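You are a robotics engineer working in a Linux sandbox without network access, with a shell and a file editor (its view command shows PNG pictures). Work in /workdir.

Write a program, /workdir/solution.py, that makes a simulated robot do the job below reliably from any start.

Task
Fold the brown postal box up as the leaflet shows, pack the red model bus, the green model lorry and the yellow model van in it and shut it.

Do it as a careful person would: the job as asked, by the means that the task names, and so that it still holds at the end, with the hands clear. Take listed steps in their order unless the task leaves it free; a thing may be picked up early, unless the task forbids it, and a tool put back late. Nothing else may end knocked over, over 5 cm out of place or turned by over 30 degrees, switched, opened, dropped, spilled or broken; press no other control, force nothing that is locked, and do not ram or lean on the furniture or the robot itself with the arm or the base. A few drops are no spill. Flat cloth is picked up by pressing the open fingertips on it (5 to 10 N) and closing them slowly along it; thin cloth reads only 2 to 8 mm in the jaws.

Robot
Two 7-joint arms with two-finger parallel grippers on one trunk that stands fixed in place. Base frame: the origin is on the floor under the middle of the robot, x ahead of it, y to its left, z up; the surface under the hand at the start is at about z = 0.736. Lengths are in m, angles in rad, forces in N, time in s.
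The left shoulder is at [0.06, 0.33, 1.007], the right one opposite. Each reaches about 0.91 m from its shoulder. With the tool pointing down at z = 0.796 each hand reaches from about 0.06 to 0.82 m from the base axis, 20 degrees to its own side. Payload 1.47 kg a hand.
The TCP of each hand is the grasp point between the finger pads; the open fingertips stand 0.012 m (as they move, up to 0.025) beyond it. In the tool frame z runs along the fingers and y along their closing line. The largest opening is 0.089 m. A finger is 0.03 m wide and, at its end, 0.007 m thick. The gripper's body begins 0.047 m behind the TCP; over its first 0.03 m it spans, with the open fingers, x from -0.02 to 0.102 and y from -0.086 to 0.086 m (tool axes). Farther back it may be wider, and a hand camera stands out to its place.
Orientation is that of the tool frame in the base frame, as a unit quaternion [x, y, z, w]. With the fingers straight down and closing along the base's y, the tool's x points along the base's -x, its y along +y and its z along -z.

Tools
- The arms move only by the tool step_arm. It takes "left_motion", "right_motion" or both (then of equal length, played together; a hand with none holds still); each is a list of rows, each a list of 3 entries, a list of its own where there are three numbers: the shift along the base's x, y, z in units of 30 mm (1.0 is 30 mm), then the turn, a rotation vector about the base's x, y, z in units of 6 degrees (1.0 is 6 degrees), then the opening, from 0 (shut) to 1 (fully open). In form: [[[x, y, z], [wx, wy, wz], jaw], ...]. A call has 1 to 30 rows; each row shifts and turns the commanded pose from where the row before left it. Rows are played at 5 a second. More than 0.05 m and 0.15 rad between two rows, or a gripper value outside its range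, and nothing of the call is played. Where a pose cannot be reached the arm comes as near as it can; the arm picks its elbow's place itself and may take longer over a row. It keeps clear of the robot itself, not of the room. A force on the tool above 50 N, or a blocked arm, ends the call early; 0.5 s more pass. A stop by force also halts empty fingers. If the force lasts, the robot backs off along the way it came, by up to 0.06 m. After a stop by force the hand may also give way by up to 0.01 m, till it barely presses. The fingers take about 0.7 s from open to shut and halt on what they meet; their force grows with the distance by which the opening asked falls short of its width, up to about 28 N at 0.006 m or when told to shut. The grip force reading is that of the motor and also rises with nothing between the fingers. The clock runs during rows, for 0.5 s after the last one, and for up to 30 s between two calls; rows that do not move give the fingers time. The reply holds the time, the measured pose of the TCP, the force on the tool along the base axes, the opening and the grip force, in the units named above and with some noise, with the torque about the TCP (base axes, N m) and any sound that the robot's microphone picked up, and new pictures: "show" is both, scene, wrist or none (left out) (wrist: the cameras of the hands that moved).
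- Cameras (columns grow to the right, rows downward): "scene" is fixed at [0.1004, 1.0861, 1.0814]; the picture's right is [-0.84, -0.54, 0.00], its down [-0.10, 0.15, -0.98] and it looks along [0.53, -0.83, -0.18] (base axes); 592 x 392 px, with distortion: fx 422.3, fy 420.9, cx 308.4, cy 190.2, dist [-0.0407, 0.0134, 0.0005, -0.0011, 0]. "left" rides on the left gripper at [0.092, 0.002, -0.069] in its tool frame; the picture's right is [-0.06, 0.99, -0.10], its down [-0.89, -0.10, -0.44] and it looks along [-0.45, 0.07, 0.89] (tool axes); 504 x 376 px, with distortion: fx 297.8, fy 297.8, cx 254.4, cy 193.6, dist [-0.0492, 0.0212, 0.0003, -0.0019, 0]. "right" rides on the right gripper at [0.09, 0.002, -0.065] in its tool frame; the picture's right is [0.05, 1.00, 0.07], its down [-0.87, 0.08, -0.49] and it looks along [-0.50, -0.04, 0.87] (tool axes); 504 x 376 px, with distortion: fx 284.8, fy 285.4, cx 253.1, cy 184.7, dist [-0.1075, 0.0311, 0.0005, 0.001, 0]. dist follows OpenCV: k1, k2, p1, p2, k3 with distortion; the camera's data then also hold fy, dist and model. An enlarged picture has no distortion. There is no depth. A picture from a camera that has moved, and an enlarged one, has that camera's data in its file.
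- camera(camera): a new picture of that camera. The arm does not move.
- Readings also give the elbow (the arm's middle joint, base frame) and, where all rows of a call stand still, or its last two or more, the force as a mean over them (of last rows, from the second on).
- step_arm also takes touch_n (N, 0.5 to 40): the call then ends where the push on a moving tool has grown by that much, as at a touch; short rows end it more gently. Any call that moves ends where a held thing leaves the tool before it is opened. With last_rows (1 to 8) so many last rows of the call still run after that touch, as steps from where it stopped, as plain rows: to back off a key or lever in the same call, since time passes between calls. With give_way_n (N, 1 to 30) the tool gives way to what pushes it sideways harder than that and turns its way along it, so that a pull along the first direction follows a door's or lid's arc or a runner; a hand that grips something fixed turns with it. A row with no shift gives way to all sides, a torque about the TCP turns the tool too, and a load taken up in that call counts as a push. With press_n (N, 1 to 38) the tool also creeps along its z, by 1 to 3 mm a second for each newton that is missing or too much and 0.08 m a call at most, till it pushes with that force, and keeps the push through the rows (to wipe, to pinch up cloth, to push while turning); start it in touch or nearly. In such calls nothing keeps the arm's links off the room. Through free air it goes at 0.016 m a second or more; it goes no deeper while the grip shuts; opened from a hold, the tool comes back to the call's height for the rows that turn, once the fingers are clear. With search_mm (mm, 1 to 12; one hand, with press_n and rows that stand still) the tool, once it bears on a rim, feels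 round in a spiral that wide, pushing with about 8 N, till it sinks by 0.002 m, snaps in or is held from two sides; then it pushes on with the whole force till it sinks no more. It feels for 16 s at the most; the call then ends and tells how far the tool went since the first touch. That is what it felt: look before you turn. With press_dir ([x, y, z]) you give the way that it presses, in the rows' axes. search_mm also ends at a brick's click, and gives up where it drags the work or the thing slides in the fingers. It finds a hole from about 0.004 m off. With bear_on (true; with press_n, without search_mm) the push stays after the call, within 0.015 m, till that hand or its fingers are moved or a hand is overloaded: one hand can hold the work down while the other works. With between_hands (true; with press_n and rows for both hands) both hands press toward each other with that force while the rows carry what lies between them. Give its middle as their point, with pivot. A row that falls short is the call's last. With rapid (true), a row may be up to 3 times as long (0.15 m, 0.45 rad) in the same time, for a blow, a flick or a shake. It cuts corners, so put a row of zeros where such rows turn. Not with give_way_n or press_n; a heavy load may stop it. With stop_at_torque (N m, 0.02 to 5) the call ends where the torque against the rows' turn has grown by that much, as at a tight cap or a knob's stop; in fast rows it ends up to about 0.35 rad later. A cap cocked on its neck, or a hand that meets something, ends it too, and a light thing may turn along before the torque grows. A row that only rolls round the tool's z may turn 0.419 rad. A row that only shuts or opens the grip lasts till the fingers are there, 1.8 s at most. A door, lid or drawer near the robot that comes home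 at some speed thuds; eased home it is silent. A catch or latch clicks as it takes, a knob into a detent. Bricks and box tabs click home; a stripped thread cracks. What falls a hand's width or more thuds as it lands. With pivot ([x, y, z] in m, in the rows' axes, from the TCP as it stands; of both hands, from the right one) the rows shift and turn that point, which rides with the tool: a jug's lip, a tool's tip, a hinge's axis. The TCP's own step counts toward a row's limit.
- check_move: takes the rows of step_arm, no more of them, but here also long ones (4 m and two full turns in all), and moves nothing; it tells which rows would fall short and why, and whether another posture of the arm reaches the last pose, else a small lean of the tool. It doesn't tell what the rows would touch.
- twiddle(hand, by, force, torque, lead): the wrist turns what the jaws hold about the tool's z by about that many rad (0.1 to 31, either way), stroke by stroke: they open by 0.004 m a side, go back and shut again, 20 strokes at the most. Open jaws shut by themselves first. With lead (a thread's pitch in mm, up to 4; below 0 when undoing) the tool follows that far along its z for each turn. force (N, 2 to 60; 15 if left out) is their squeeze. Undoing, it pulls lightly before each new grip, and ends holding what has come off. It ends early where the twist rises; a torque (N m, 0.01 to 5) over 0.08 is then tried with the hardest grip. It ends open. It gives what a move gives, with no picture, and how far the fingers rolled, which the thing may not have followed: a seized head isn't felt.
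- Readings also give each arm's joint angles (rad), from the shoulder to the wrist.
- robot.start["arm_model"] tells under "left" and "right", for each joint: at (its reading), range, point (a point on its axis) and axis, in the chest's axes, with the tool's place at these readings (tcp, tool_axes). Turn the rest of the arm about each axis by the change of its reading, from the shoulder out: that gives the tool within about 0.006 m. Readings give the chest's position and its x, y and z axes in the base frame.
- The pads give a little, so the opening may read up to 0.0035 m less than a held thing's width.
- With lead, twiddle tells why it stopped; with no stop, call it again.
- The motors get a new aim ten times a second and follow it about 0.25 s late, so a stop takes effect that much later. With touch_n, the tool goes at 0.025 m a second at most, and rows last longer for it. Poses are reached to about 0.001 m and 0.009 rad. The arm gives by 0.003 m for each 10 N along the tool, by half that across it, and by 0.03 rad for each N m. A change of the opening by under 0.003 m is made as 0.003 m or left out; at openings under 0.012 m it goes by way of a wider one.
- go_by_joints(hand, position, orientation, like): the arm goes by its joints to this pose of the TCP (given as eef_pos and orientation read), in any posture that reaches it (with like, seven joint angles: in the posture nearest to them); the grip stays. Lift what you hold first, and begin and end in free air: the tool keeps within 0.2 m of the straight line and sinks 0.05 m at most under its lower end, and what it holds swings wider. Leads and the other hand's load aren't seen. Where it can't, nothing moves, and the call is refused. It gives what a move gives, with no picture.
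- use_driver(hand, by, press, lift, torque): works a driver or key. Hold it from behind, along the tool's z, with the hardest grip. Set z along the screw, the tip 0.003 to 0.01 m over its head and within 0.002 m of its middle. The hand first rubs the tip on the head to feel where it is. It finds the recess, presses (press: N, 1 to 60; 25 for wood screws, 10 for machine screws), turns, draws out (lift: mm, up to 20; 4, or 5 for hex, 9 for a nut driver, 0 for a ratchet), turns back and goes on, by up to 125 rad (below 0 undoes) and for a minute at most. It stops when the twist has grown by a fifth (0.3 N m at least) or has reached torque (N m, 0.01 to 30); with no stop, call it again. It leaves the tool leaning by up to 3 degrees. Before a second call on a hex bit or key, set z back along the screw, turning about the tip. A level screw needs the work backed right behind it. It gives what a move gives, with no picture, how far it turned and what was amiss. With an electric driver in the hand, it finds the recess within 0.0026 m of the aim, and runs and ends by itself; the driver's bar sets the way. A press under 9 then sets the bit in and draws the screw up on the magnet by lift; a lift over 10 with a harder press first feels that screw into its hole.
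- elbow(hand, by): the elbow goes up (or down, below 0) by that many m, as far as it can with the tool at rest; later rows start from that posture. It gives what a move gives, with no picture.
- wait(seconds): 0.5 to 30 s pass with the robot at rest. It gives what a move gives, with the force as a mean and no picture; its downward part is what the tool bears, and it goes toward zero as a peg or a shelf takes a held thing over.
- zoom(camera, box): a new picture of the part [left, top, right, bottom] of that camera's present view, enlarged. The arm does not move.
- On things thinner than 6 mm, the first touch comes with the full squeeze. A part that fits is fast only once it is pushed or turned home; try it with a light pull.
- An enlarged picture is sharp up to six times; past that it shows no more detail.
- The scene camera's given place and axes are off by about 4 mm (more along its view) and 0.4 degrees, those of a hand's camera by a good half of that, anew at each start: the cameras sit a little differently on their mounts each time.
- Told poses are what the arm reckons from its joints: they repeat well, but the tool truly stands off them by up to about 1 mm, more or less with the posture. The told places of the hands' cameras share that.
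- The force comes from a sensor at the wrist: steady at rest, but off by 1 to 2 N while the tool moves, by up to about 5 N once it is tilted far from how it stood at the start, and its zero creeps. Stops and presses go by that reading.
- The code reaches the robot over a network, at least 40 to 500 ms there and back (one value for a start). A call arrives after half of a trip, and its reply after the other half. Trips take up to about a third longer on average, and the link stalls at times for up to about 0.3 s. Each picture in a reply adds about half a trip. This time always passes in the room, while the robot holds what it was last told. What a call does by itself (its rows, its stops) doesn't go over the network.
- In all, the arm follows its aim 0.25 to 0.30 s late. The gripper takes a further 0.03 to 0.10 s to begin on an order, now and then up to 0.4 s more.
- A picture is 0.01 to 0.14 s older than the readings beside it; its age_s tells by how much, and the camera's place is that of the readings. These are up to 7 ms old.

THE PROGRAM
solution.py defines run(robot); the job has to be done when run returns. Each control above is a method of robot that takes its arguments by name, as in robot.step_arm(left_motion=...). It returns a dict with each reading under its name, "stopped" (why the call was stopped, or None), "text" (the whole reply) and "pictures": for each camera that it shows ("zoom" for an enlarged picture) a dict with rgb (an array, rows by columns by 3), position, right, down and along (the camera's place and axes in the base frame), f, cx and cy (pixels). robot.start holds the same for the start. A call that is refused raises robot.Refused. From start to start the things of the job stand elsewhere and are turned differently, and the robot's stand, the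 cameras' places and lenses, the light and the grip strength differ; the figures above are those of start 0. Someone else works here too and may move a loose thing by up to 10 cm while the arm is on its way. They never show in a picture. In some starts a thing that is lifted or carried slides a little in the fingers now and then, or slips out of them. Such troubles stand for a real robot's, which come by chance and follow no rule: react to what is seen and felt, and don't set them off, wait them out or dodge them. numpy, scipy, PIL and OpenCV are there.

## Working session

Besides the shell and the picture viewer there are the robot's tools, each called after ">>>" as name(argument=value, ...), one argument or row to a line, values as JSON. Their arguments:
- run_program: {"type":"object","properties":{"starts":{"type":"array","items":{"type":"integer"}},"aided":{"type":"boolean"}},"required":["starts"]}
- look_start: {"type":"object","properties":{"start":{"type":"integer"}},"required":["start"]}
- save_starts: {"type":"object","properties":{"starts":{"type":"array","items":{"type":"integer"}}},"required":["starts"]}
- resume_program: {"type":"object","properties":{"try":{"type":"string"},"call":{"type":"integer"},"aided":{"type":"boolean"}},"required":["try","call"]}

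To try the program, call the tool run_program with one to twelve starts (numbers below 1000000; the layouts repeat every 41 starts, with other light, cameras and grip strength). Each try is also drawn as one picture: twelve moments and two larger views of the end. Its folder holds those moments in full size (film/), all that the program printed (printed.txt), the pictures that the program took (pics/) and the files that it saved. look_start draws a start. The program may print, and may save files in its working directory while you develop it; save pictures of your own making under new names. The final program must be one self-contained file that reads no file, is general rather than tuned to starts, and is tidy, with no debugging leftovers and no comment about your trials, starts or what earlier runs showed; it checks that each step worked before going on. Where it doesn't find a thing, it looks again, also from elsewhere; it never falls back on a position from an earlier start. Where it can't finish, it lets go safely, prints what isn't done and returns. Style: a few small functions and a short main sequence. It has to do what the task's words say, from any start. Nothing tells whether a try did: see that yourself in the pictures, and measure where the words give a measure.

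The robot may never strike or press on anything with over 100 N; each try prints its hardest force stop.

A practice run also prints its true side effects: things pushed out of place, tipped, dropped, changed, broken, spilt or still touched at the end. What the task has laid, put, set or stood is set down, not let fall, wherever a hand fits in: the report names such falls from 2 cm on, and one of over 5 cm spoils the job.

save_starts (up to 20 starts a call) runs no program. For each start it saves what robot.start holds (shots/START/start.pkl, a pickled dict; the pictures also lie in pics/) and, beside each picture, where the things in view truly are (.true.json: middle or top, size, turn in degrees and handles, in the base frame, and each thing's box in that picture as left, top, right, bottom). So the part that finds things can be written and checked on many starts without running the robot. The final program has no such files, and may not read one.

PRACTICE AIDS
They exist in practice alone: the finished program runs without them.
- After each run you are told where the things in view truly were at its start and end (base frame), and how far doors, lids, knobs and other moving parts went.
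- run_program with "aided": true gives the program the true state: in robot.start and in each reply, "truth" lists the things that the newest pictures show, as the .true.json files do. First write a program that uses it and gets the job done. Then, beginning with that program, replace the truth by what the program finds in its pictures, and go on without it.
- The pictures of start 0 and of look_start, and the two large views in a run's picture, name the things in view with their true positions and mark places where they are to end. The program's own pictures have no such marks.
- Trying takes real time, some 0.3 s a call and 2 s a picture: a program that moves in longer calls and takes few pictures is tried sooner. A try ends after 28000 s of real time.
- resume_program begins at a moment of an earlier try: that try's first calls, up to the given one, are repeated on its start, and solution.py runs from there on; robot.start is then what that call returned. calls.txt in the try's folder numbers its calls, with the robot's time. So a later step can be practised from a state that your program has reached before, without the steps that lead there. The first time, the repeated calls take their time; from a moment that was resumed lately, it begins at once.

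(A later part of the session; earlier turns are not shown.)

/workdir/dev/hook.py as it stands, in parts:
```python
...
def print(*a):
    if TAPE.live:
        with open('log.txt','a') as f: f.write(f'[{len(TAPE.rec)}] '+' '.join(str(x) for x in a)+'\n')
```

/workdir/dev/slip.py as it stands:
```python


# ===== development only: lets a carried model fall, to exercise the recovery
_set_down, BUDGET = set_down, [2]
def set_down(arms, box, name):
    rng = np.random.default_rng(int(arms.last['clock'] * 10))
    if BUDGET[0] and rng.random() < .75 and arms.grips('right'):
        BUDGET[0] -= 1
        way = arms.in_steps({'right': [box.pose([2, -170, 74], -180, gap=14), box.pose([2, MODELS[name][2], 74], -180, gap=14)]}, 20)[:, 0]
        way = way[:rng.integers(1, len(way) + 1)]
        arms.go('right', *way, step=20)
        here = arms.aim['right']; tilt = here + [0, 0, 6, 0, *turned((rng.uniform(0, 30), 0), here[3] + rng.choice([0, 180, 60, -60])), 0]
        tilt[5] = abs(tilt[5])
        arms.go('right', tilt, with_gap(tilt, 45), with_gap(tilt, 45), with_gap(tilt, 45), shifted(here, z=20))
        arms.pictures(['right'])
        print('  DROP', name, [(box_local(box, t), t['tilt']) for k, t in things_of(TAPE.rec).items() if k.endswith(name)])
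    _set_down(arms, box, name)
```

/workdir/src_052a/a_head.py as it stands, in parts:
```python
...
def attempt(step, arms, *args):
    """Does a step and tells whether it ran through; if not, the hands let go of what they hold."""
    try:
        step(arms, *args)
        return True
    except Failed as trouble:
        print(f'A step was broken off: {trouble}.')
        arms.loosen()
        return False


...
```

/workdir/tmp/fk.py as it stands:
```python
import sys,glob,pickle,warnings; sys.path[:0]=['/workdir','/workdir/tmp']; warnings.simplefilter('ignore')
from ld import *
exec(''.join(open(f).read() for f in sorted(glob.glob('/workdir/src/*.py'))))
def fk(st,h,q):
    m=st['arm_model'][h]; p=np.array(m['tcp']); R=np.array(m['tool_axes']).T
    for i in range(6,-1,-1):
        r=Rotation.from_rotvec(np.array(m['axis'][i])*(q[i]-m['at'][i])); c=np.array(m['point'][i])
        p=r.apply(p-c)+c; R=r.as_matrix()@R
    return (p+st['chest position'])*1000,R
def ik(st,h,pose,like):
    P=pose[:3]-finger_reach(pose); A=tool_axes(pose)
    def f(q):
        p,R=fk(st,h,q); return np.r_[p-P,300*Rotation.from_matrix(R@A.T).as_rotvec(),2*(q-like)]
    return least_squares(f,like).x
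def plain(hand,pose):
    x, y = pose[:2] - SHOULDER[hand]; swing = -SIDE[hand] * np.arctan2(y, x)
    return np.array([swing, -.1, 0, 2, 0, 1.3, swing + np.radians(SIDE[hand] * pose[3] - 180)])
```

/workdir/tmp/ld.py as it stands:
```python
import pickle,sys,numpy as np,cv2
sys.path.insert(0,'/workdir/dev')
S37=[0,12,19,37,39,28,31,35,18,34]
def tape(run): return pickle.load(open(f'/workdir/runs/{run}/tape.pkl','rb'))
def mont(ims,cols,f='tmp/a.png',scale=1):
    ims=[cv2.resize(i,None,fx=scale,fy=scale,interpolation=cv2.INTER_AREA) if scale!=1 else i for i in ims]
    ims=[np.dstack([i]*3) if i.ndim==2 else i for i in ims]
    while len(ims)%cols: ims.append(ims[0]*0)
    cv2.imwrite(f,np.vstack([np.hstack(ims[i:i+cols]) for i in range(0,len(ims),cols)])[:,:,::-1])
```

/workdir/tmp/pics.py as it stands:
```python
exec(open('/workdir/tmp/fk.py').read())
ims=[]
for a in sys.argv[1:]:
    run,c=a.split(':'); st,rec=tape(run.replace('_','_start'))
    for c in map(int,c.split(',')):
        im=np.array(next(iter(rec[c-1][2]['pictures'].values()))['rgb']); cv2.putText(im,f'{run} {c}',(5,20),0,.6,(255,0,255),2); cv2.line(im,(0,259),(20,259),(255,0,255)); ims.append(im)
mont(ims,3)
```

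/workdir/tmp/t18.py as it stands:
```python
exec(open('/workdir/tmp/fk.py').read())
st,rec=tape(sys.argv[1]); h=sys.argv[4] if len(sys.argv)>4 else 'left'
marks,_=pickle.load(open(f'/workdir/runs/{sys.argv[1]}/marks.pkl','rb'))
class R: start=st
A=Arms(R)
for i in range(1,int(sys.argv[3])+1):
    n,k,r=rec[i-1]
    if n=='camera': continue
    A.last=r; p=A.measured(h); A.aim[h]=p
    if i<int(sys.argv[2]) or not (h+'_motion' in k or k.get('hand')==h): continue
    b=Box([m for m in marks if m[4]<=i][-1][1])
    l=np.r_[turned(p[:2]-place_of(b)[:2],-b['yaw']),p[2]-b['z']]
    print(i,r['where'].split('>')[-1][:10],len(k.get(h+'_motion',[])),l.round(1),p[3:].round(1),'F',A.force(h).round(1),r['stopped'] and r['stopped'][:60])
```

>>> run_program(
  starts=[125,154,41,59,44,60],
  aided=true,
)

```text
start 125: the program ran to its end; ended at 1021 s after 451 calls; force stops 0; side effects: none; picture: runs/053_start125/film.png
truly, at the start (base frame, m): brown postal box middle [0.458, 0.094, 0.742], turned -129.0 degrees; red model bus middle [0.392, -0.259, 0.761], turned 13.0 degrees; brown postal box inside top [0.459, 0.093, 0.743], turned -129.0 degrees; green model lorry middle [0.407, -0.21, 0.76], turned 0.0 degrees; yellow model van middle [0.413, -0.161, 0.761], turned -155.0 degrees; model board middle [0.409, -0.198, 0.745], turned -177.0 degrees; brown postal box right lid wing middle [0.544, -0.105, 0.742], turned to 0.0 degrees (shut 90.0, open 0.0); brown postal box front wall middle [0.382, 0.156, 0.742], turned to -0.0 degrees (shut 90.0, open 0.0); brown postal box wall top middle [0.36, 0.174, 0.742], turned to -0.0 degrees (shut 90.0, open 0.0); brown postal box left front ear middle [0.453, 0.243, 0.742], turned to -0.0 degrees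 (shut 90.0, open 0.0); brown postal box left side middle [0.528, 0.182, 0.742], turned to -0.0 degrees (shut 90.0, open 0.0); brown postal box inner wall middle [0.338, 0.192, 0.742], turned to -0.0 degrees (shut 90.0, open 0.0); brown postal box right back ear middle [0.463, -0.053, 0.742], turned to 0.0 degrees (shut 90.0, open 0.0); brown postal box right front ear middle [0.312, 0.069, 0.742], turned to -0.0 degrees (shut 90.0, open 0.0); brown postal box right side middle [0.388, 0.007, 0.742], turned to -0.0 degrees (shut 90.0, open 0.0); brown postal box back wall middle [0.534, 0.033, 0.742], turned to -0.0 degrees (shut 90.0, open 0.0)
truly, at the end (base frame, m): brown postal box middle [0.346, 0.09, 0.742], turned -90.0 degrees; brown postal box left back ear middle [0.415, 0.147, 0.767], turned to 89.6 degrees (shut 90.0, open 0.0); brown postal box left lid wing middle [0.349, 0.169, 0.771], turned to 97.3 degrees (shut 90.0, open 0.0); brown postal box right lid wing middle [0.348, 0.011, 0.771], turned to 99.6 degrees (shut 90.0, open 0.0); brown postal box left side middle [0.346, 0.176, 0.767], turned to 89.5 degrees (shut 90.0, open 0.0); brown postal box right side middle [0.345, 0.003, 0.767], turned to 89.5 degrees (shut 90.0, open 0.0); brown postal box lid middle [0.351, 0.09, 0.79], turned to 92.5 degrees (shut 90.0, open 0.0); brown postal box back wall middle [0.418, 0.089, 0.767], turned to 89.9 degrees (shut 90.0, open 0.0); brown postal box wall top middle [0.277, 0.09, 0.793], turned to 85.8 degrees (shut 90.0, open 0.0); brown postal box lid flap middle [0.285, 0.09, 0.766], turned to 87.7 degrees (shut 90.0, open 0.0); brown postal box inner wall middle [0.281, 0.09, 0.768], turned to 93.3 degrees (shut 90.0, open 0.0); brown postal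 box front wall middle [0.274, 0.09, 0.767], turned to 89.4 degrees (shut 90.0, open 0.0); model board middle [0.409, -0.198, 0.745], turned -176.0 degrees; small yellow t-shirt middle [0.491, 0.505, 0.77], its own corners (two of the hem, then the upper outer ends) [[0.437, 0.487, 0.742], [0.448, 0.55, 0.742], [0.47, 0.6, 0.741], [0.536, 0.488, 0.741]], the middle of its top edge [0.478, 0.556, 0.773], 21% lying open; postal box leaflet middle [0.7, 0.428, 0.873], turned -86.0 degrees
truly, parts that move: brown postal box right lid wing turns from 90 (shut) to 0 (open) degrees: 0 at the start, 0 to 170.1 on the way, 99.6 at the end; brown postal box front wall turns from 90 (shut) to 0 (open) degrees: -0 at the start, -0 to 90.6 on the way, 89.4 at the end; brown postal box wall top turns from 90 (shut) to 0 (open) degrees: -0 at the start, -1.8 to 87.1 on the way, 85.8 at the end; brown postal box left front ear turns from 90 (shut) to 0 (open) degrees: -0 at the start, -46.4 to 158.6 on the way, 89.6 at the end; brown postal box left side turns from 90 (shut) to 0 (open) degrees: -0 at the start, -0 to 151.4 on the way, 89.5 at the end; brown postal box inner wall turns from 90 (shut) to 0 (open) degrees: -0 at the start, -0 to 143.1 on the way, 93.3 at the end; brown postal box right back ear turns from 90 (shut) to 0 (open) degrees: 0 at the start, -50.2 to 159.1 on the way, 90 at the end; brown postal box right front ear turns from 90 (shut) to 0 (open) degrees: -0 at the start, -50.3 to 158.8 on the way, 89.6 at the end

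start 154: the program ran to its end; ended at 798 s after 342 calls; force stops 0; side effects: none; picture: runs/053_start154/film.png
truly, at the start (base frame, m): brown postal box middle [0.387, 0.222, 0.75], turned -4.0 degrees; red model bus middle [0.453, -0.161, 0.768], turned -2.0 degrees; brown postal box inside top [0.387, 0.223, 0.752], turned -4.0 degrees; green model lorry middle [0.413, -0.102, 0.768], turned -111.0 degrees; yellow model van middle [0.376, -0.067, 0.768], turned 91.0 degrees; model board middle [0.405, -0.114, 0.753], turned -134.0 degrees; brown postal box right side middle [0.499, 0.215, 0.75], turned to -0.0 degrees (shut 90.0, open 0.0); brown postal box inner wall middle [0.377, 0.067, 0.75], turned to -0.0 degrees (shut 90.0, open 0.0); brown postal box right back ear middle [0.505, 0.311, 0.75], turned to 0.0 degrees (shut 90.0, open 0.0); brown postal box back wall middle [0.393, 0.319, 0.75], turned to -0.0 degrees (shut 90.0, open 0.0); brown postal box right front ear middle [0.493, 0.117, 0.75], turned to -0.0 degrees (shut 90.0, open 0.0); brown postal box wall top middle [0.379, 0.096, 0.75], turned to -0.0 degrees (shut 90.0, open 0.0); brown postal box front wall middle [0.381, 0.124, 0.75], turned to -0.0 degrees (shut 90.0, open 0.0); brown postal box right lid wing middle [0.5, 0.407, 0.75], turned to 0.0 degrees (shut 90.0, open 0.0); brown postal box left side middle [0.275, 0.229, 0.75], turned to -0.0 degrees (shut 90.0, open 0.0); brown postal box lid middle [0.399, 0.41, 0.75], turned to 0.0 degrees (shut 90.0, open 0.0)
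truly, at the end (base frame, m): brown postal box middle [0.397, 0.147, 0.788], turned -90.0 degrees; red model bus middle [0.453, -0.161, 0.768], turned -2.0 degrees; brown postal box inside top [0.4, 0.147, 0.788], turned -90.0 degrees; green model lorry middle [0.413, -0.102, 0.768], turned -111.0 degrees; yellow model van middle [0.376, -0.067, 0.768], turned 91.0 degrees; brown postal box left front ear middle [0.353, 0.205, 0.846], turned to 89.6 degrees (shut 90.0, open 0.0); brown postal box right front ear middle [0.352, 0.09, 0.846], turned to 89.6 degrees (shut 90.0, open 0.0); brown postal box wall top middle [0.366, 0.147, 0.867], turned to 87.2 degrees (shut 90.0, open 0.0); brown postal box right side middle [0.41, 0.06, 0.81], turned to 89.1 degrees (shut 90.0, open 0.0); brown postal box left side middle [0.411, 0.234, 0.81], turned to 89.0 degrees (shut 90.0, open 0.0); brown postal box front wall middle [0.35, 0.147, 0.847], turned to 89.4 degrees (shut 90.0, open 0.0); brown postal box inner wall middle [0.356, 0.147, 0.844], turned to 92.0 degrees (shut 90.0, open 0.0); brown postal box right back ear middle [0.471, 0.088, 0.772], turned to 83.9 degrees (shut 90.0, open 0.0); brown postal box left back ear middle [0.472, 0.205, 0.772], turned to 83.7 degrees (shut 90.0, open 0.0); brown postal box left lid wing middle [0.579, 0.226, 0.769], turned to 97.8 degrees (shut 90.0, open 0.0); brown postal box right lid wing middle [0.579, 0.069, 0.769], turned to 103.1 degrees (shut 90.0, open 0.0)
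truly, parts that move: brown postal box right side turns from 90 (shut) to 0 (open) degrees: -0 at the start, -0 to 149.9 on the way, 89.1 at the end; brown postal box inner wall turns from 90 (shut) to 0 (open) degrees: -0 at the start, -0 to 143.9 on the way, 92 at the end; brown postal box right back ear turns from 90 (shut) to 0 (open) degrees: 0 at the start, -40.6 to 160.1 on the way, 83.9 at the end; brown postal box back wall turns from 90 (shut) to 0 (open) degrees: -0 at the start, -0.4 to 80 on the way, 31.6 at the end; brown postal box right front ear turns from 90 (shut) to 0 (open) degrees: -0 at the start, -40.7 to 159.6 on the way, 89.6 at the end; brown postal box wall top turns from 90 (shut) to 0 (open) degrees: -0 at the start, -0.5 to 88.5 on the way, 87.2 at the end; brown postal box front wall turns from 90 (shut) to 0 (open) degrees: -0 at the start, -0 to 90.6 on the way, 89.4 at the end; brown postal box right lid wing turns from 90 (shut) to 0 (open) degrees: 0 at the start, 0 to 172 on the way, 103.1 at the end

start 41: the program ran to its end; ended at 1312 s after 562 calls; force stops 0; side effects: none; picture: runs/053_start41/film.png
truly, at the start (base frame, m): brown postal box middle [0.596, 0.17, 0.738], turned -88.0 degrees; red model bus middle [0.505, -0.164, 0.755], turned -89.0 degrees; brown postal box inside top [0.597, 0.17, 0.739], turned -88.0 degrees; green model lorry middle [0.561, -0.149, 0.756], turned 75.0 degrees; yellow model van middle [0.455, -0.15, 0.756], turned -73.0 degrees; model board middle [0.5, -0.164, 0.741], turned -89.0 degrees; brown postal box inner wall middle [0.441, 0.166, 0.738], turned to -0.0 degrees (shut 90.0, open 0.0); brown postal box wall top middle [0.47, 0.167, 0.738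], turned to -0.0 degrees (shut 90.0, open 0.0); brown postal box front wall middle [0.499, 0.167, 0.738], turned to -0.0 degrees (shut 90.0, open 0.0); brown postal box right front ear middle [0.501, 0.056, 0.738], turned to -0.0 degrees (shut 90.0, open 0.0); brown postal box left front ear middle [0.495, 0.279, 0.738], turned to -0.0 degrees (shut 90.0, open 0.0); brown postal box right side middle [0.599, 0.058, 0.738], turned to -0.0 degrees (shut 90.0, open 0.0); brown postal box left side middle [0.593, 0.282, 0.738], turned to -0.0 degrees (shut 90.0, open 0.0)
truly, at the end (base frame, m): brown postal box middle [0.415, 0.141, 0.738], turned -112.0 degrees; red model bus middle [0.403, 0.084, 0.752], turned -20.0 degrees; brown postal box inside top [0.417, 0.141, 0.739], turned -112.0 degrees; green model lorry middle [0.421, 0.139, 0.75], turned 158.0 degrees; yellow model van middle [0.409, 0.109, 0.75], turned -14.0 degrees; brown postal box lid flap middle [0.49, 0.111, 0.924], turned to -49.1 degrees (shut 90.0, open 0.0); brown postal box left lid wing middle [0.508, 0.19, 0.84], turned to 97.2 degrees (shut 90.0, open 0.0); brown postal box lid middle [0.495, 0.109, 0.842], turned to 53.6 degrees (shut 90.0, open 0.0); brown postal box right lid wing middle [0.447, 0.043, 0.84], turned to 98.0 degrees (shut 90.0, open 0.0); brown postal box left back ear middle [0.501, 0.168, 0.763], turned to 88.4 degrees (shut 90.0, open 0.0); brown postal box back wall middle [0.496, 0.108, 0.758], turned to 51.5 degrees (shut 90.0, open 0.0); brown postal box left side middle [0.448, 0.221, 0.764], turned to 91.5 degrees (shut 90.0, open 0.0); brown postal box wall top middle [0.352, 0.168, 0.789], turned to 85.1 degrees (shut 90.0, open 0.0); brown postal box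 right back ear middle [0.457, 0.062, 0.763], turned to 88.4 degrees (shut 90.0, open 0.0); brown postal box inner wall middle [0.356, 0.166, 0.764], turned to 94.1 degrees (shut 90.0, open 0.0); model board middle [0.499, -0.164, 0.741], turned -89.0 degrees
truly, parts that move: brown postal box inner wall turns from 90 (shut) to 0 (open) degrees: -0 at the start, -0 to 144.8 on the way, 94.1 at the end; brown postal box wall top turns from 90 (shut) to 0 (open) degrees: -0 at the start, -1 to 86.6 on the way, 85.1 at the end; brown postal box front wall turns from 90 (shut) to 0 (open) degrees: -0 at the start, -0 to 90.6 on the way, 89.5 at the end; brown postal box right front ear turns from 90 (shut) to 0 (open) degrees: -0 at the start, -37 to 158.7 on the way, 89.6 at the end; brown postal box left front ear turns from 90 (shut) to 0 (open) degrees: -0 at the start, -29.2 to 159.2 on the way, 89.6 at the end; brown postal box right side turns from 90 (shut) to 0 (open) degrees: -0 at the start, -0 to 149 on the way, 91.5 at the end; brown postal box left side turns from 90 (shut) to 0 (open) degrees: -0 at the start, -0 to 147.2 on the way, 91.5 at the end; brown postal box left back ear turns from 90 (shut) to 0 (open) degrees: 0 at the start, -29.2 to 159.3 on the way, 88.4 at the end

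start 59: the program ran to its end; ended at 1153 s after 487 calls; force stops 0; side effects: none; picture: runs/053_start59/film.png
truly, at the start (base frame, m): brown postal box middle [0.518, 0.186, 0.738], turned -166.0 degrees; red model bus middle [0.503, -0.198, 0.756], turned 57.0 degrees; brown postal box inside top [0.518, 0.184, 0.74], turned -166.0 degrees; green model lorry middle [0.42, -0.098, 0.757], turned -90.0 degrees; yellow model van middle [0.457, -0.149, 0.757], turned -132.0 degrees; brown postal box right side middle [0.409, 0.158, 0.738], turned to -0.0 degrees (shut 90.0, open 0.0); brown postal box right front ear middle [0.385, 0.253, 0.738], turned to -0.0 degrees (shut 90.0, open 0.0); model board middle [0.442, -0.164, 0.741], turned -140.0 degrees; brown postal box front wall middle [0.494, 0.28, 0.738], turned to -0.0 degrees (shut 90.0, open 0.0); brown postal box right back ear middle [0.433, 0.064, 0.738], turned to 0.0 degrees (shut 90.0, open 0.0); brown postal box wall top middle [0.487, 0.308, 0.738], turned to -0.0 degrees (shut 90.0, open 0.0); brown postal box inner wall middle [0.48, 0.336, 0.738], turned to -0.0 degrees (shut 90.0, open 0.0); brown postal box back wall middle [0.542, 0.092, 0.738], turned to -0.0 degrees (shut 90.0, open 0.0); light tent light switch middle [0.479, -0.446, 0.84], turned to -10.0 degrees (shut -10.0, open 10.0); brown postal box right lid wing middle [0.467, -0.026, 0.738], turned to 0.0 degrees (shut 90.0, open 0.0); brown postal box left side middle [0.627, 0.214, 0.738], turned to -0.0 degrees (shut 90.0, open 0.0)
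truly, at the end (base frame, m): brown postal box right lid wing middle [0.386, 0.035, 0.767], turned to 98.1 degrees (shut 90.0, open 0.0); brown postal box left lid wing middle [0.386, 0.194, 0.767], turned to 97.2 degrees (shut 90.0, open 0.0); brown postal box right side middle [0.384, 0.028, 0.764], turned to 89.5 degrees (shut 90.0, open 0.0); brown postal box left side middle [0.383, 0.201, 0.764], turned to 89.5 degrees (shut 90.0, open 0.0); brown postal box lid middle [0.388, 0.114, 0.786], turned to 92.6 degrees (shut 90.0, open 0.0); brown postal box back wall middle [0.455, 0.114, 0.764], turned to 89.8 degrees (shut 90.0, open 0.0); brown postal box wall top middle [0.315, 0.114, 0.789], turned to 86.7 degrees (shut 90.0, open 0.0); brown postal box inner wall middle [0.319, 0.114, 0.764], turned to 92.4 degrees (shut 90.0, open 0.0); brown postal box lid flap middle [0.322, 0.114, 0.762], turned to 87.6 degrees (shut 90.0, open 0.0); brown postal box front wall middle [0.312, 0.114, 0.764], turned to 89.4 degrees (shut 90.0, open 0.0); model board middle [0.442, -0.164, 0.741], turned -140.0 degrees
truly, parts that move: brown postal box right side turns from 90 (shut) to 0 (open) degrees: -0 at the start, -0 to 151.6 on the way, 89.5 at the end; brown postal box right front ear turns from 90 (shut) to 0 (open) degrees: -0 at the start, -47.2 to 159.3 on the way, 89.6 at the end; brown postal box front wall turns from 90 (shut) to 0 (open) degrees: -0 at the start, -0 to 90.6 on the way, 89.4 at the end; brown postal box right back ear turns from 90 (shut) to 0 (open) degrees: 0 at the start, -47.2 to 161.8 on the way, 89.6 at the end; brown postal box wall top turns from 90 (shut) to 0 (open) degrees: -0 at the start, -1 to 88 on the way, 86.7 at the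 end; brown postal box inner wall turns from 90 (shut) to 0 (open) degrees: -0 at the start, -0 to 142 on the way, 92.4 at the end; brown postal box back wall turns from 90 (shut) to 0 (open) degrees: -0 at the start, -0 to 90.5 on the way, 89.8 at the end; light tent light switch turns from -10 (shut) to 10 (open) degrees: -10 at the start, -10 to -10 on the way, -10 at the end

start 44: the program ran to its end; ended at 1060 s after 484 calls; force stops 0; side effects: none; picture: runs/053_start44/film.png
truly, at the start (base frame, m): brown postal box middle [0.434, 0.306, 0.738], turned 31.0 degrees; red model bus middle [0.365, -0.086, 0.756], turned 135.0 degrees; brown postal box inside top [0.433, 0.307, 0.739], turned 31.0 degrees; green model lorry middle [0.44, -0.045, 0.757], turned -26.0 degrees; yellow model van middle [0.474, -0.003, 0.757], turned -170.0 degrees; brown postal box right back ear middle [0.48, 0.447, 0.738], turned to 0.0 degrees (shut 90.0, open 0.0); brown postal box right side middle [0.53, 0.364, 0.738], turned to -0.0 degrees (shut 90.0, open 0.0); brown postal box back wall middle [0.384, 0.389, 0.738], turned to -0.0 degrees (shut 90.0, open 0.0); brown postal box right lid wing middle [0.421, 0.523, 0.738], turned to 0.0 degrees (shut 90.0, open 0.0); brown postal box right front ear middle [0.581, 0.28, 0.738], turned to -0.0 degrees (shut 90.0, open 0.0); brown postal box lid middle [0.336, 0.468, 0.738], turned to 0.0 degrees (shut 90.0, open 0.0); model board middle [0.429, -0.04, 0.741], turned 129.0 degrees; brown postal box front wall middle [0.485, 0.223, 0.738], turned to -0.0 degrees (shut 90.0, open 0.0); brown postal box wall top middle [0.5, 0.198, 0.738], turned to -0.0 degrees (shut 90.0, open 0.0); brown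 postal box left back ear middle [0.288, 0.33, 0.738], turned to 0.0 degrees (shut 90.0, open 0.0); brown postal box left side middle [0.338, 0.248, 0.738], turned to -0.0 degrees (shut 90.0, open 0.0)
truly, at the end (base frame, m): brown postal box middle [0.348, 0.173, 0.738], turned -69.0 degrees; red model bus middle [0.334, 0.217, 0.75], turned -159.0 degrees; brown postal box inside top [0.349, 0.174, 0.739], turned -69.0 degrees; green model lorry middle [0.348, 0.175, 0.75], turned 21.0 degrees; yellow model van middle [0.411, 0.072, 0.768], turned 117.0 degrees; model board middle [0.429, -0.04, 0.741], turned 129.0 degrees; brown postal box left lid wing middle [0.472, 0.305, 0.819], turned to 99.6 degrees (shut 90.0, open 0.0); brown postal box right side middle [0.379, 0.092, 0.763], turned to 88.9 degrees (shut 90.0, open 0.0); brown postal box left back ear middle [0.393, 0.253, 0.763], turned to 85.2 degrees (shut 90.0, open 0.0); brown postal box left side middle [0.317, 0.254, 0.763], turned to 89.8 degrees (shut 90.0, open 0.0); brown postal box lid flap middle [0.562, 0.255, 0.858], turned to 47.7 degrees (shut 90.0, open 0.0); brown postal box right lid wing middle [0.528, 0.157, 0.819], turned to 97.9 degrees (shut 90.0, open 0.0); brown postal box lid middle [0.507, 0.234, 0.802], turned to -0.4 degrees (shut 90.0, open 0.0); brown postal box right back ear middle [0.435, 0.144, 0.764], turned to 83.9 degrees (shut 90.0, open 0.0); brown postal box back wall middle [0.435, 0.207, 0.752], turned to 33.2 degrees (shut 90.0, open 0.0); small yellow t-shirt middle [0.463, 0.736, 0.766], its own corners (two of the hem, then the upper outer ends) [[0.411, 0.715, 0.738], [0.417, 0.778, 0.738], [0.435, 0.829, 0.737], [0.509, 0.723, 0.737]], the middle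 of its top edge [0.446, 0.786, 0.769], 21% lying open
truly, parts that move: brown postal box right back ear turns from 90 (shut) to 0 (open) degrees: 0 at the start, -36 to 159.6 on the way, 83.9 at the end; brown postal box right side turns from 90 (shut) to 0 (open) degrees: -0 at the start, -0 to 148.7 on the way, 88.9 at the end; brown postal box back wall turns from 90 (shut) to 0 (open) degrees: -0 at the start, -1 to 83.5 on the way, 33.2 at the end; brown postal box right lid wing turns from 90 (shut) to 0 (open) degrees: 0 at the start, 0 to 167.2 on the way, 97.9 at the end; brown postal box right front ear turns from 90 (shut) to 0 (open) degrees: -0 at the start, -36 to 156.6 on the way, 89.6 at the end; brown postal box lid turns from 90 (shut) to 0 (open) degrees: 0 at the start, -0.5 to 9.3 on the way, -0.4 at the end; brown postal box front wall turns from 90 (shut) to 0 (open) degrees: -0 at the start, -0 to 90.5 on the way, 89.5 at the end; brown postal box wall top turns from 90 (shut) to 0 (open) degrees: -0 at the start, -0.7 to 86.1 on the way, 84.8 at the end

start 60: the program ran to its end; ended at 1064 s after 495 calls; force stops 0; side effects: none; picture: runs/053_start60/film.png
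truly, at the start (base frame, m): brown postal box middle [0.401, 0.238, 0.742], turned 6.0 degrees; red model bus middle [0.47, -0.027, 0.761], turned -117.0 degrees; brown postal box inside top [0.401, 0.24, 0.743], turned 6.0 degrees; green model lorry middle [0.355, -0.016, 0.76], turned -119.0 degrees; yellow model van middle [0.395, -0.044, 0.761], turned -137.0 degrees; model board middle [0.4, -0.031, 0.745], turned -98.0 degrees; brown postal box inner wall middle [0.418, 0.085, 0.742], turned to -0.0 degrees (shut 90.0, open 0.0); brown postal box back wall middle [0.39, 0.335, 0.742], turned to -0.0 degrees (shut 90.0, open 0.0); brown postal box left side middle [0.289, 0.226, 0.742], turned to -0.0 degrees (shut 90.0, open 0.0); brown postal box wall top middle [0.415, 0.113, 0.742], turned to -0.0 degrees (shut 90.0, open 0.0); brown postal box left back ear middle [0.279, 0.322, 0.742], turned to 0.0 degrees (shut 90.0, open 0.0); brown postal box front wall middle [0.412, 0.142, 0.742], turned to -0.0 degrees (shut 90.0, open 0.0); brown postal box right side middle [0.512, 0.251, 0.742], turned to -0.0 degrees (shut 90.0, open 0.0); brown postal box right back ear middle [0.501, 0.347, 0.742], turned to 0.0 degrees (shut 90.0, open 0.0); brown postal box left front ear middle [0.301, 0.129, 0.742], turned to -0.0 degrees (shut 90.0, open 0.0); brown postal box lid middle [0.379, 0.427, 0.742], turned to 0.0 degrees (shut 90.0, open 0.0)
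truly, at the end (base frame, m): brown postal box lid middle [0.44, 0.18, 0.79], turned to 92.9 degrees (shut 90.0, open 0.0); brown postal box left lid wing middle [0.442, 0.26, 0.77], turned to 96.8 degrees (shut 90.0, open 0.0); brown postal box left side middle [0.439, 0.267, 0.768], turned to 89.5 degrees (shut 90.0, open 0.0); brown postal box right lid wing middle [0.433, 0.102, 0.771], turned to 99.7 degrees (shut 90.0, open 0.0); brown postal box right side middle [0.43, 0.094, 0.768], turned to 89.6 degrees (shut 90.0, open 0.0); brown postal box wall top middle [0.366, 0.184, 0.793], turned to 85.4 degrees (shut 90.0, open 0.0); brown postal box back wall middle [0.506, 0.177, 0.768], turned to 89.9 degrees (shut 90.0, open 0.0); brown postal box inner wall middle [0.37, 0.184, 0.768], turned to 93.8 degrees (shut 90.0, open 0.0); brown postal box lid flap middle [0.374, 0.184, 0.765], turned to 87.3 degrees (shut 90.0, open 0.0); model board middle [0.402, -0.032, 0.745], turned -98.0 degrees; brown postal box front wall middle [0.363, 0.185, 0.768], turned to 89.5 degrees (shut 90.0, open 0.0); postal box leaflet middle [0.78, 0.463, 0.873], turned -91.0 degrees; small yellow t-shirt middle [0.544, 0.655, 0.77], its own corners (two of the hem, then the upper outer ends) [[0.489, 0.641, 0.742], [0.504, 0.703, 0.742], [0.529, 0.751, 0.741], [0.587, 0.636, 0.741]], the middle of its top edge [0.534, 0.707, 0.773], 21% lying open
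truly, parts that move: brown postal box inner wall turns from 90 (shut) to 0 (open) degrees: -0 at the start, -0 to 144.6 on the way, 93.8 at the end; brown postal box back wall turns from 90 (shut) to 0 (open) degrees: -0 at the start, -0.3 to 90.5 on the way, 89.9 at the end; brown postal box left side turns from 90 (shut) to 0 (open) degrees: -0 at the start, -0 to 146.9 on the way, 89.5 at the end; brown postal box wall top turns from 90 (shut) to 0 (open) degrees: -0 at the start, -0.2 to 87 on the way, 85.4 at the end; brown postal box left back ear turns from 90 (shut) to 0 (open) degrees: 0 at the start, -27.9 to 159.7 on the way, 89.6 at the end; brown postal box front wall turns from 90 (shut) to 0 (open) degrees: -0 at the start, -0 to 90.6 on the way, 89.5 at the end; brown postal box right side turns from 90 (shut) to 0 (open) degrees: -0 at the start, -0 to 153.5 on the way, 89.6 at the end; brown postal box right back ear turns from 90 (shut) to 0 (open) degrees: 0 at the start, -54.1 to 159.2 on the way, 91.4 at the end
```

```bash
cd /workdir; for s in 154 41 44 125 59 60; do echo == $s; sed -n '/ BW /,$p' runs/053_start$s/log.txt | sed 's/fold_box>//; s/work>attempt>//; s/A step was broken off/X/' | cut -c1-125 | head -$([ $s = 41 -o $s = 44 ] && echo 44 || echo 13); done
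```

```text
== 154
[262] look 0.79x2 at 384,147,0 e -0.8,-1.4,0.2 BW 32/nan FL 34/40
[262] goal [380 140   0] strain -5.0 -6.0
[282] look 0.90x2 at 385,147,0 e 0.5,-0.6,-0.2 FLR -31/-32 LW 95/98
[301] look 0.82x2 at 398,147,0 e -12.9,-1.2,-0.2 FLR -31/0 RW -15/98
[305]   glance 0.57 at 386,147,-0 e -0.9,-1.2,0.2 RW -15/112
[321] look 0.81x2 at 400,147,-0 e -12.8,-0.3,-0.3 FLR -31/0 RW 5/103
[325]   glance 0.59 at 387,147,-0 e 0.4,-0.5,-0.2 RW 5/103
[341] look 0.77x2 at 400,147,-0 e -12.8,-0.1,-0.2 FLR -31/0 RW -20/103
[341] Not done: folding, packing and shutting the box, because the right wing does not stay folded.
[342] end 798.4 {'LS': 89, 'RS': 89, 'LFE': 90, 'RFE': 90, 'LBE': 84, 'RBE': 84, 'FW': 89, 'WT': 87, 'IW': 92, 'LW': 98, 'RW'
== 41
[228] look 0.92x2 at 440,139,21 e -0.4,0.3,0.1 BW 33/nan FL 32/36
[228] goal [432 172   0] strain 76.0 0.0
[239] look 0.92x2 at 433,170,0 e -0.4,1.1,-0.2
[259] look 0.96x2 at 434,170,-0 e 0.1,0.8,0.0 FLR -33/-33 LW 93/97
[280] look 0.97x2 at 434,170,0 e -0.3,0.6,0.0 FLR -33/-33 RW 96/nan
[295] look 0.96x2 at 434,170,0 e 0.0,0.9,-0.0 FLR -33/-33 FL 46/nan
[305] look 0.93x2 at 434,171,0 e 0.3,0.4,0.1 FLR -2/0 BW 35/33
[305] goal [464 156  -6] strain 25.0 -3.0
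[321] look 0.74x10 at 464,155,-6 e 0.5,-0.1,0.1
[336] X: the lorry is not in the grip.
[339] look 0.93x2 at 464,155,-6 e 0.0,1.3,-0.2 BW 33/nan
[354]   set van [([0.0, -41.0, 13.0, 0.0], 0)]
[357] look 0.91x2 at 464,155,-6 e 0.1,0.6,0.0 BW 33/nan
[371]   DROP bus [([6.0, -73.0, 15.0, -0.0], 92)]
[371] X: the bus is not in the grip.
[374] look 0.92x2 at 464,156,-6 e -0.1,-0.2,0.1 BW 33/nan
[402]   DROP bus [([16.0, -82.0, 15.0, -36.0], 92)]
[402] X: the bus is not in the grip.
[407] look 0.95x4 at 509,117,-41 e -0.7,0.7,-0.2 BW 26/27
[427] X: something is in the way beside the bus.
[432] look 0.94x2 at 510,117,-41 e -0.6,0.5,0.1 BW 26/nan
[448] X: something is in the way beside the bus.
[453] look 0.94x2 at 510,117,-42 e -0.7,0.7,0.1 BW 26/nan
[471] X: the lorry is not in the grip.
[474] look 0.94x2 at 510,117,-42 e -0.5,0.6,0.1 BW 26/nan
[492] X: the lorry is not in the grip.
[495] look 0.96x2 at 510,117,-42 e -0.4,0.8,0.1 BW 26/nan
[511]   set lorry [([2.0, -0.0, 13.0, -1.0], 0)]
[514] look 0.96x2 at 510,117,-42 e -0.7,0.8,0.0 BW 26/27
[535] look 0.94x2 at 497,117,-36 e 0.1,0.5,-0.0 BW 52/nan LID 51/53 FL -20/-22
[539]   glance 0.54 at 497,117,-36 e 0.2,0.5,-0.1
[561] LOOK FAILED the box is not found
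[561] Not done: shutting the box, because the box is not found.
[562] end 1312.2 {'LS': 92, 'LFE': 90, 'LBE': 88, 'RBE': 88, 'WT': 85, 'IW': 94, 'BW': 52, 'LID': 54, 'FL': -49, 'LW': 97, 'R
== 44
[262] look 0.93x2 at 381,275,0 e -1.5,0.6,-0.3 BW 33/34 FL 37/38
[262] goal [340 260   0] strain 35.0 -2.0
[270] look 0.88x2 at 341,257,0 e -1.1,0.0,0.0
[291] look 0.94x2 at 342,258,0 e 0.1,-0.1,-0.1 FLR -33/-33 LW 83/nan
[306] look 0.92x2 at 342,258,0 e -0.0,0.0,-0.1 FLR -33/-33 LW 83/nan
[321] look 0.94x2 at 342,258,0 e 0.0,-0.2,0.1 FLR -33/-33 LW 96/nan
[340] look 0.95x2 at 343,258,0 e -0.0,-0.5,0.0 FLR -33/-33 RW 95/nan
[355] look 0.94x2 at 343,257,0 e -0.1,-0.2,-0.0 FLR -33/-33 FL 45/nan
[366] look 0.95x2 at 343,257,0 e -0.1,-0.7,0.1 FLR -2/0 BW 35/33
[366] goal [348 172  21] strain 161.0 7.0
[376] look 0.76x2 at 348,171,21 e 2.6,0.6,0.0
[390]   set bus [([-0.0, 42.0, 13.0, -0.0], 0)]
[394] look 0.93x2 at 348,172,21 e -0.3,0.6,-0.1 BW 33/33
[410]   DROP van [([23.0, -117.0, 31.0, -84.0], 90)]
[410] X: the van is not in the grip.
[413] look 0.85x2 at 348,173,21 e -2.0,-0.0,0.0 BW 33/33
[436]   DROP lorry [([7.0, -212.0, 20.0, -8.0], 0)]
[436] X: the lorry is not in the grip.
[439] look 0.90x2 at 348,173,21 e -0.2,0.7,-0.3 BW 33/33
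[466]   set lorry [([1.0, 2.0, 13.0, 0.0], 0)]
[470] look 0.85x2 at 348,173,21 e 0.5,0.4,-0.2 BW 33/33
[483] Not done: packing and shutting the box, because the van cannot be found.
[484] end 1059.8 {'LS': 90, 'RS': 89, 'RFE': 90, 'LBE': 85, 'RBE': 84, 'BW': 33, 'LID': 0, 'FL': 48, 'LW': 100, 'RW': 98, 'FL
== 125
[233] look 0.92x2 at 349,35,0 e -1.3,0.5,0.1 BW 32/33 FL 33/38
[233] goal [340 116 -21] strain 45.0 17.0
[241] look 0.90x2 at 341,115,-21 e -1.3,-0.0,-0.1 LBE 77/84
[261] look 0.95x2 at 342,114,-21 e -0.0,0.5,-0.1 FLR -33/-33 LBE 77/84 LW 93/nan
[280] look 0.95x2 at 342,114,-21 e -0.2,-0.1,0.2 FLR -32/-33 LBE 77/84 RW 94/100
[295] look 0.96x2 at 342,114,-21 e -0.1,0.2,0.1 FLR -32/-33 LBE 77/84 FL 44/nan
[310] look 0.96x2 at 342,114,-21 e -0.2,0.2,0.1 FLR -32/-33 LBE 77/84 FL 45/nan
[319] look 0.93x2 at 341,113,-21 e -1.0,-0.1,0.2 FLR -0/0 LBE 77/84 BW 32/33
[319] goal [352  92   0] strain 80.0 -6.0
[327] look 0.96x2 at 353,90,-0 e -0.6,0.2,0.0 LBE 77/84
[341]   set bus [([-2.0, 43.0, 14.0, 0.0], 0)]
[344] look 0.94x2 at 353,90,-0 e -1.0,-0.0,0.1 LBE 77/84 BW 32/32
[357]   DROP van [([28.0, -220.0, 21.0, 36.0], 0)]
== 59
[252] look 0.91x2 at 377,115,1 e -1.6,0.6,-0.0 BW 33/33 FL 31/39
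[252] goal [352 124   0] strain 5.0 -6.0
[262] look 0.94x2 at 354,123,-0 e -1.7,-0.2,0.2 FL 31/39
[282] look 0.95x2 at 354,123,0 e -0.4,0.2,-0.1 FLR -32/-33 LW 94/97
[301] look 0.96x2 at 369,123,0 e -14.7,-0.1,0.1 FLR -32/0 RW 94/98
[316] look 0.96x2 at 354,123,-0 e -0.1,0.3,0.1 FLR -32/-33 FL 45/nan
[331] look 0.97x2 at 354,123,-0 e -0.3,0.4,0.1 FLR -32/-33 FL 46/nan
[341] look 0.93x2 at 355,123,0 e -0.4,0.0,0.3 FLR -1/0 BW 34/33
[341] goal [392 116   0] strain 14.0 -6.0
[351] look 0.86x2 at 392,116,0 e -1.1,0.5,0.2
[366]   DROP bus [([-42.0, -203.0, 16.0, -76.0], 12)]
[366] X: the bus is not in the grip.
[369] look 0.95x2 at 392,116,0 e -0.9,-0.1,-0.0 BW 33/33
== 60
[262] look 0.90x2 at 341,172,0 e -0.4,0.2,-0.0 BW 33/33 FL 34/38
[262] goal [340 172   6] strain -2.0 -4.0
[266]   glance 0.60 at 341,172,0 e -0.4,0.2,-0.0
[282] look 0.89x2 at 356,172,-0 e -14.5,-0.0,-0.0 FLR -32/0 LW 93/97
[301] look 0.94x2 at 356,172,-0 e -14.1,0.8,-0.0 FLR -33/0 RW 98/nan
[316] look 0.93x2 at 356,172,0 e -14.2,0.6,-0.2 FLR -33/0 FL 43/nan
[331] look 0.88x2 at 356,172,0 e -14.5,0.3,-0.3 FLR -32/0 FL 47/nan
[341] look 0.91x2 at 341,172,0 e 0.6,0.1,-0.1 FLR -2/0 BW 35/33
[341] goal [444 180  -3] strain 81.0 -1.0
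[351] look 0.73x2 at 442,180,-3 e -0.2,-0.1,-0.5
[367]   set bus [([1.0, 42.0, 14.0, -0.0], 0)]
[370] look 0.91x2 at 442,181,-3 e -0.1,-0.2,0.2 BW 33/33
[383]   DROP van [([-21.0, -204.0, 21.0, 86.0], 92)]
```

```bash
cd /workdir && grep -l "has been moved" runs/*/log.txt; grep -H "x[4-9] at" runs/04[4-9]*/log.txt runs/05*/log.txt | awk -F'[][]' '$2>70' | cut -c1-120 | head -20; python3 tmp/t18.py 053_start44 276 316 left | grep -v look; python3 tmp/pics.py 053_154:300,301 053_44:290,291,474,476,478,480,483 2>&1 | tail -1; python3 - <<'E'
import sys; sys.path[:0]=['/workdir','/workdir/tmp']
from ld import *
st,rec=tape('053_start44'); print([i for i in range(470,484) if rec[i-1][0]=='camera'])
for i in range(276,330):
    for t in rec[i-1][2].get('truth',[]):
        if 'left lid wing' in t['name']: print(i,t['now'],end='; ')
E
```

```text
runs/044_start1/log.txt
runs/046_start11/log.txt
runs/046_start16/log.txt
runs/053_start60/log.txt
runs/044_start35/log.txt:[95] look 1.00x4 at 455,111,8 e -1.0,0.5,0.2
runs/045_start6/log.txt:[186] look 0.91x4 at 441,145,-0 e -0.8,-0.5,0.2
runs/046_start11/log.txt:[73] look 0.98x4 at 446,85,-0 e -1.0,0.4,0.1
runs/046_start13/log.txt:[74] look 1.00x4 at 530,106,-12 e -1.7,0.4,-0.0
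runs/047_start11/log.txt:[77] look 1.00x4 at 452,78,-1 e -0.6,0.5,-0.0
runs/047_start13/log.txt:[85] look 0.95x4 at 390,168,16 e -0.3,0.3,-0.0
runs/047_start13/log.txt:[94] look 1.00x4 at 385,197,-9 e -0.7,0.3,-0.1
runs/047_start13/log.txt:[104] look 0.99x4 at 527,107,-13 e -1.4,0.2,-0.0
runs/047_start21/log.txt:[190] look 0.83x4 at 487,116,-0 e -0.8,0.5,0.2 LS 81/89 LFE 80/90 FW 88/89 WT 120/86 IW 94/93
runs/049_start34/log.txt:[74] look 1.00x4 at 473,100,-0 e -1.9,-0.1,0.1
runs/049_start36/log.txt:[74] look 1.00x4 at 503,162,-1 e -1.4,-0.4,-0.0
runs/050_start75/log.txt:[77] look 1.00x4 at 462,105,-0 e -0.9,0.8,-0.0
runs/051_start117/log.txt:[75] look 1.00x4 at 440,115,-15 e 0.3,1.2,-0.1
runs/051_start93/log.txt:[75] look 1.00x4 at 393,140,-11 e 0.3,-0.3,-0.1
runs/053_start41/log.txt:[407] look 0.95x4 at 509,117,-41 e -0.7,0.7,-0.2 BW 26/27
277 set_about 6 [205.4 111.1  17.4] [180.   -0.2   6.4  43.7] F [0.  0.5 0.1] None
280 prise_up 11 [206.  101.6   2.5] [ 1.806e+02 -1.000e-01  5.000e+00  4.560e+01] F [ 1.  10.8  1.5] None
281 prise_up 1 [206.  101.3   2.5] [ 1.806e+02 -1.000e-01  5.000e+00  4.590e+01] F [ 2.  13.5 -0.1] None
282 prise_up 11 [206.1  85.   36.2] [ 1.806e+02 -1.000e-01  5.200e+00  4.530e+01] F [0.  8.  3.7] None
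283 prise_up 6 [205.4 107.1   6.5] [ 1.802e+02 -1.000e-01  1.180e+01  4.370e+01] F [ 0.   0.2 -0.1] None
284 overfold 21 [206.   42.7  16.5] [1.806e+02 1.000e-01 2.740e+01 2.360e+01] F [-0.9  3.3  3.1] None
286 overfold 7 [204.7  81.9  39.6] [1.802e+02 1.000e-01 5.600e+00 6.050e+01] F [-0.1  0.7  0. ] None
292 approach 21 [204.7  73.8 163.8] [180.   -0.    6.2  44.3] F [-0.1  0.1 -0.2] None
295 approach 5 [205.2  74.8  18.4] [180.   -0.    6.2  44.3] F [ 0.1  0.1 -0.2] None
299 overfold 21 [205.1  39.8  19. ] [180.1  -0.   27.8  24.5] F [-1.4  0.7  2.7] None
301 overfold 7 [204.2  82.7  42. ] [1.801e+02 1.000e-01 6.100e+00 6.010e+01] F [-0.2  0.2 -0.4] None
307 approach 21 [205.8  73.5 162.7] [180.   -0.2   6.1  44. ] F [ 0.   0.4 -0.4] None
310 approach 5 [204.5  73.8  17.3] [1.8e+02 1.0e-01 6.1e+00 4.4e+01] F [-0.2  0.  -0.4] None
314 overfold 21 [205.2  39.4  17.7] [ 1.801e+02 -1.000e-01  2.780e+01  2.450e+01] F [0.4 1.7 2.6] None
316 overfold 7 [206.4  82.4  41.5] [ 1.802e+02 -1.000e-01  6.300e+00  6.050e+01] F [-0.1  0.8 -0.4] None
StopIteration
[470, 473, 475, 477, 479, 481, 483]
276 0.3; 277 0.3; 278 0.3; 279 0.3; 280 0.2; 281 0.2; 282 52.2; 283 22.6; 284 165.9; 285 166.4; 286 97.5; 287 97.5; 288 97.5; 292 97.5; 293 97.5; 294 97.5; 295 97.5; 296 97.5; 297 97.5; 298 97.5; 299 163.2; 300 163.3; 301 97.5; 302 97.5; 303 97.5; 307 97.5; 308 97.5; 309 97.5; 310 97.5; 311 97.5; 312 97.5; 313 97.5; 314 166.3; 315 166.4; 316 99.7; 317 99.7; 318 99.7; 322 99.7; 323 99.7; 324 99.7; 325 99.7; 326 99.7; 327 99.7; 328 99.7; 329 99.7; 
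```

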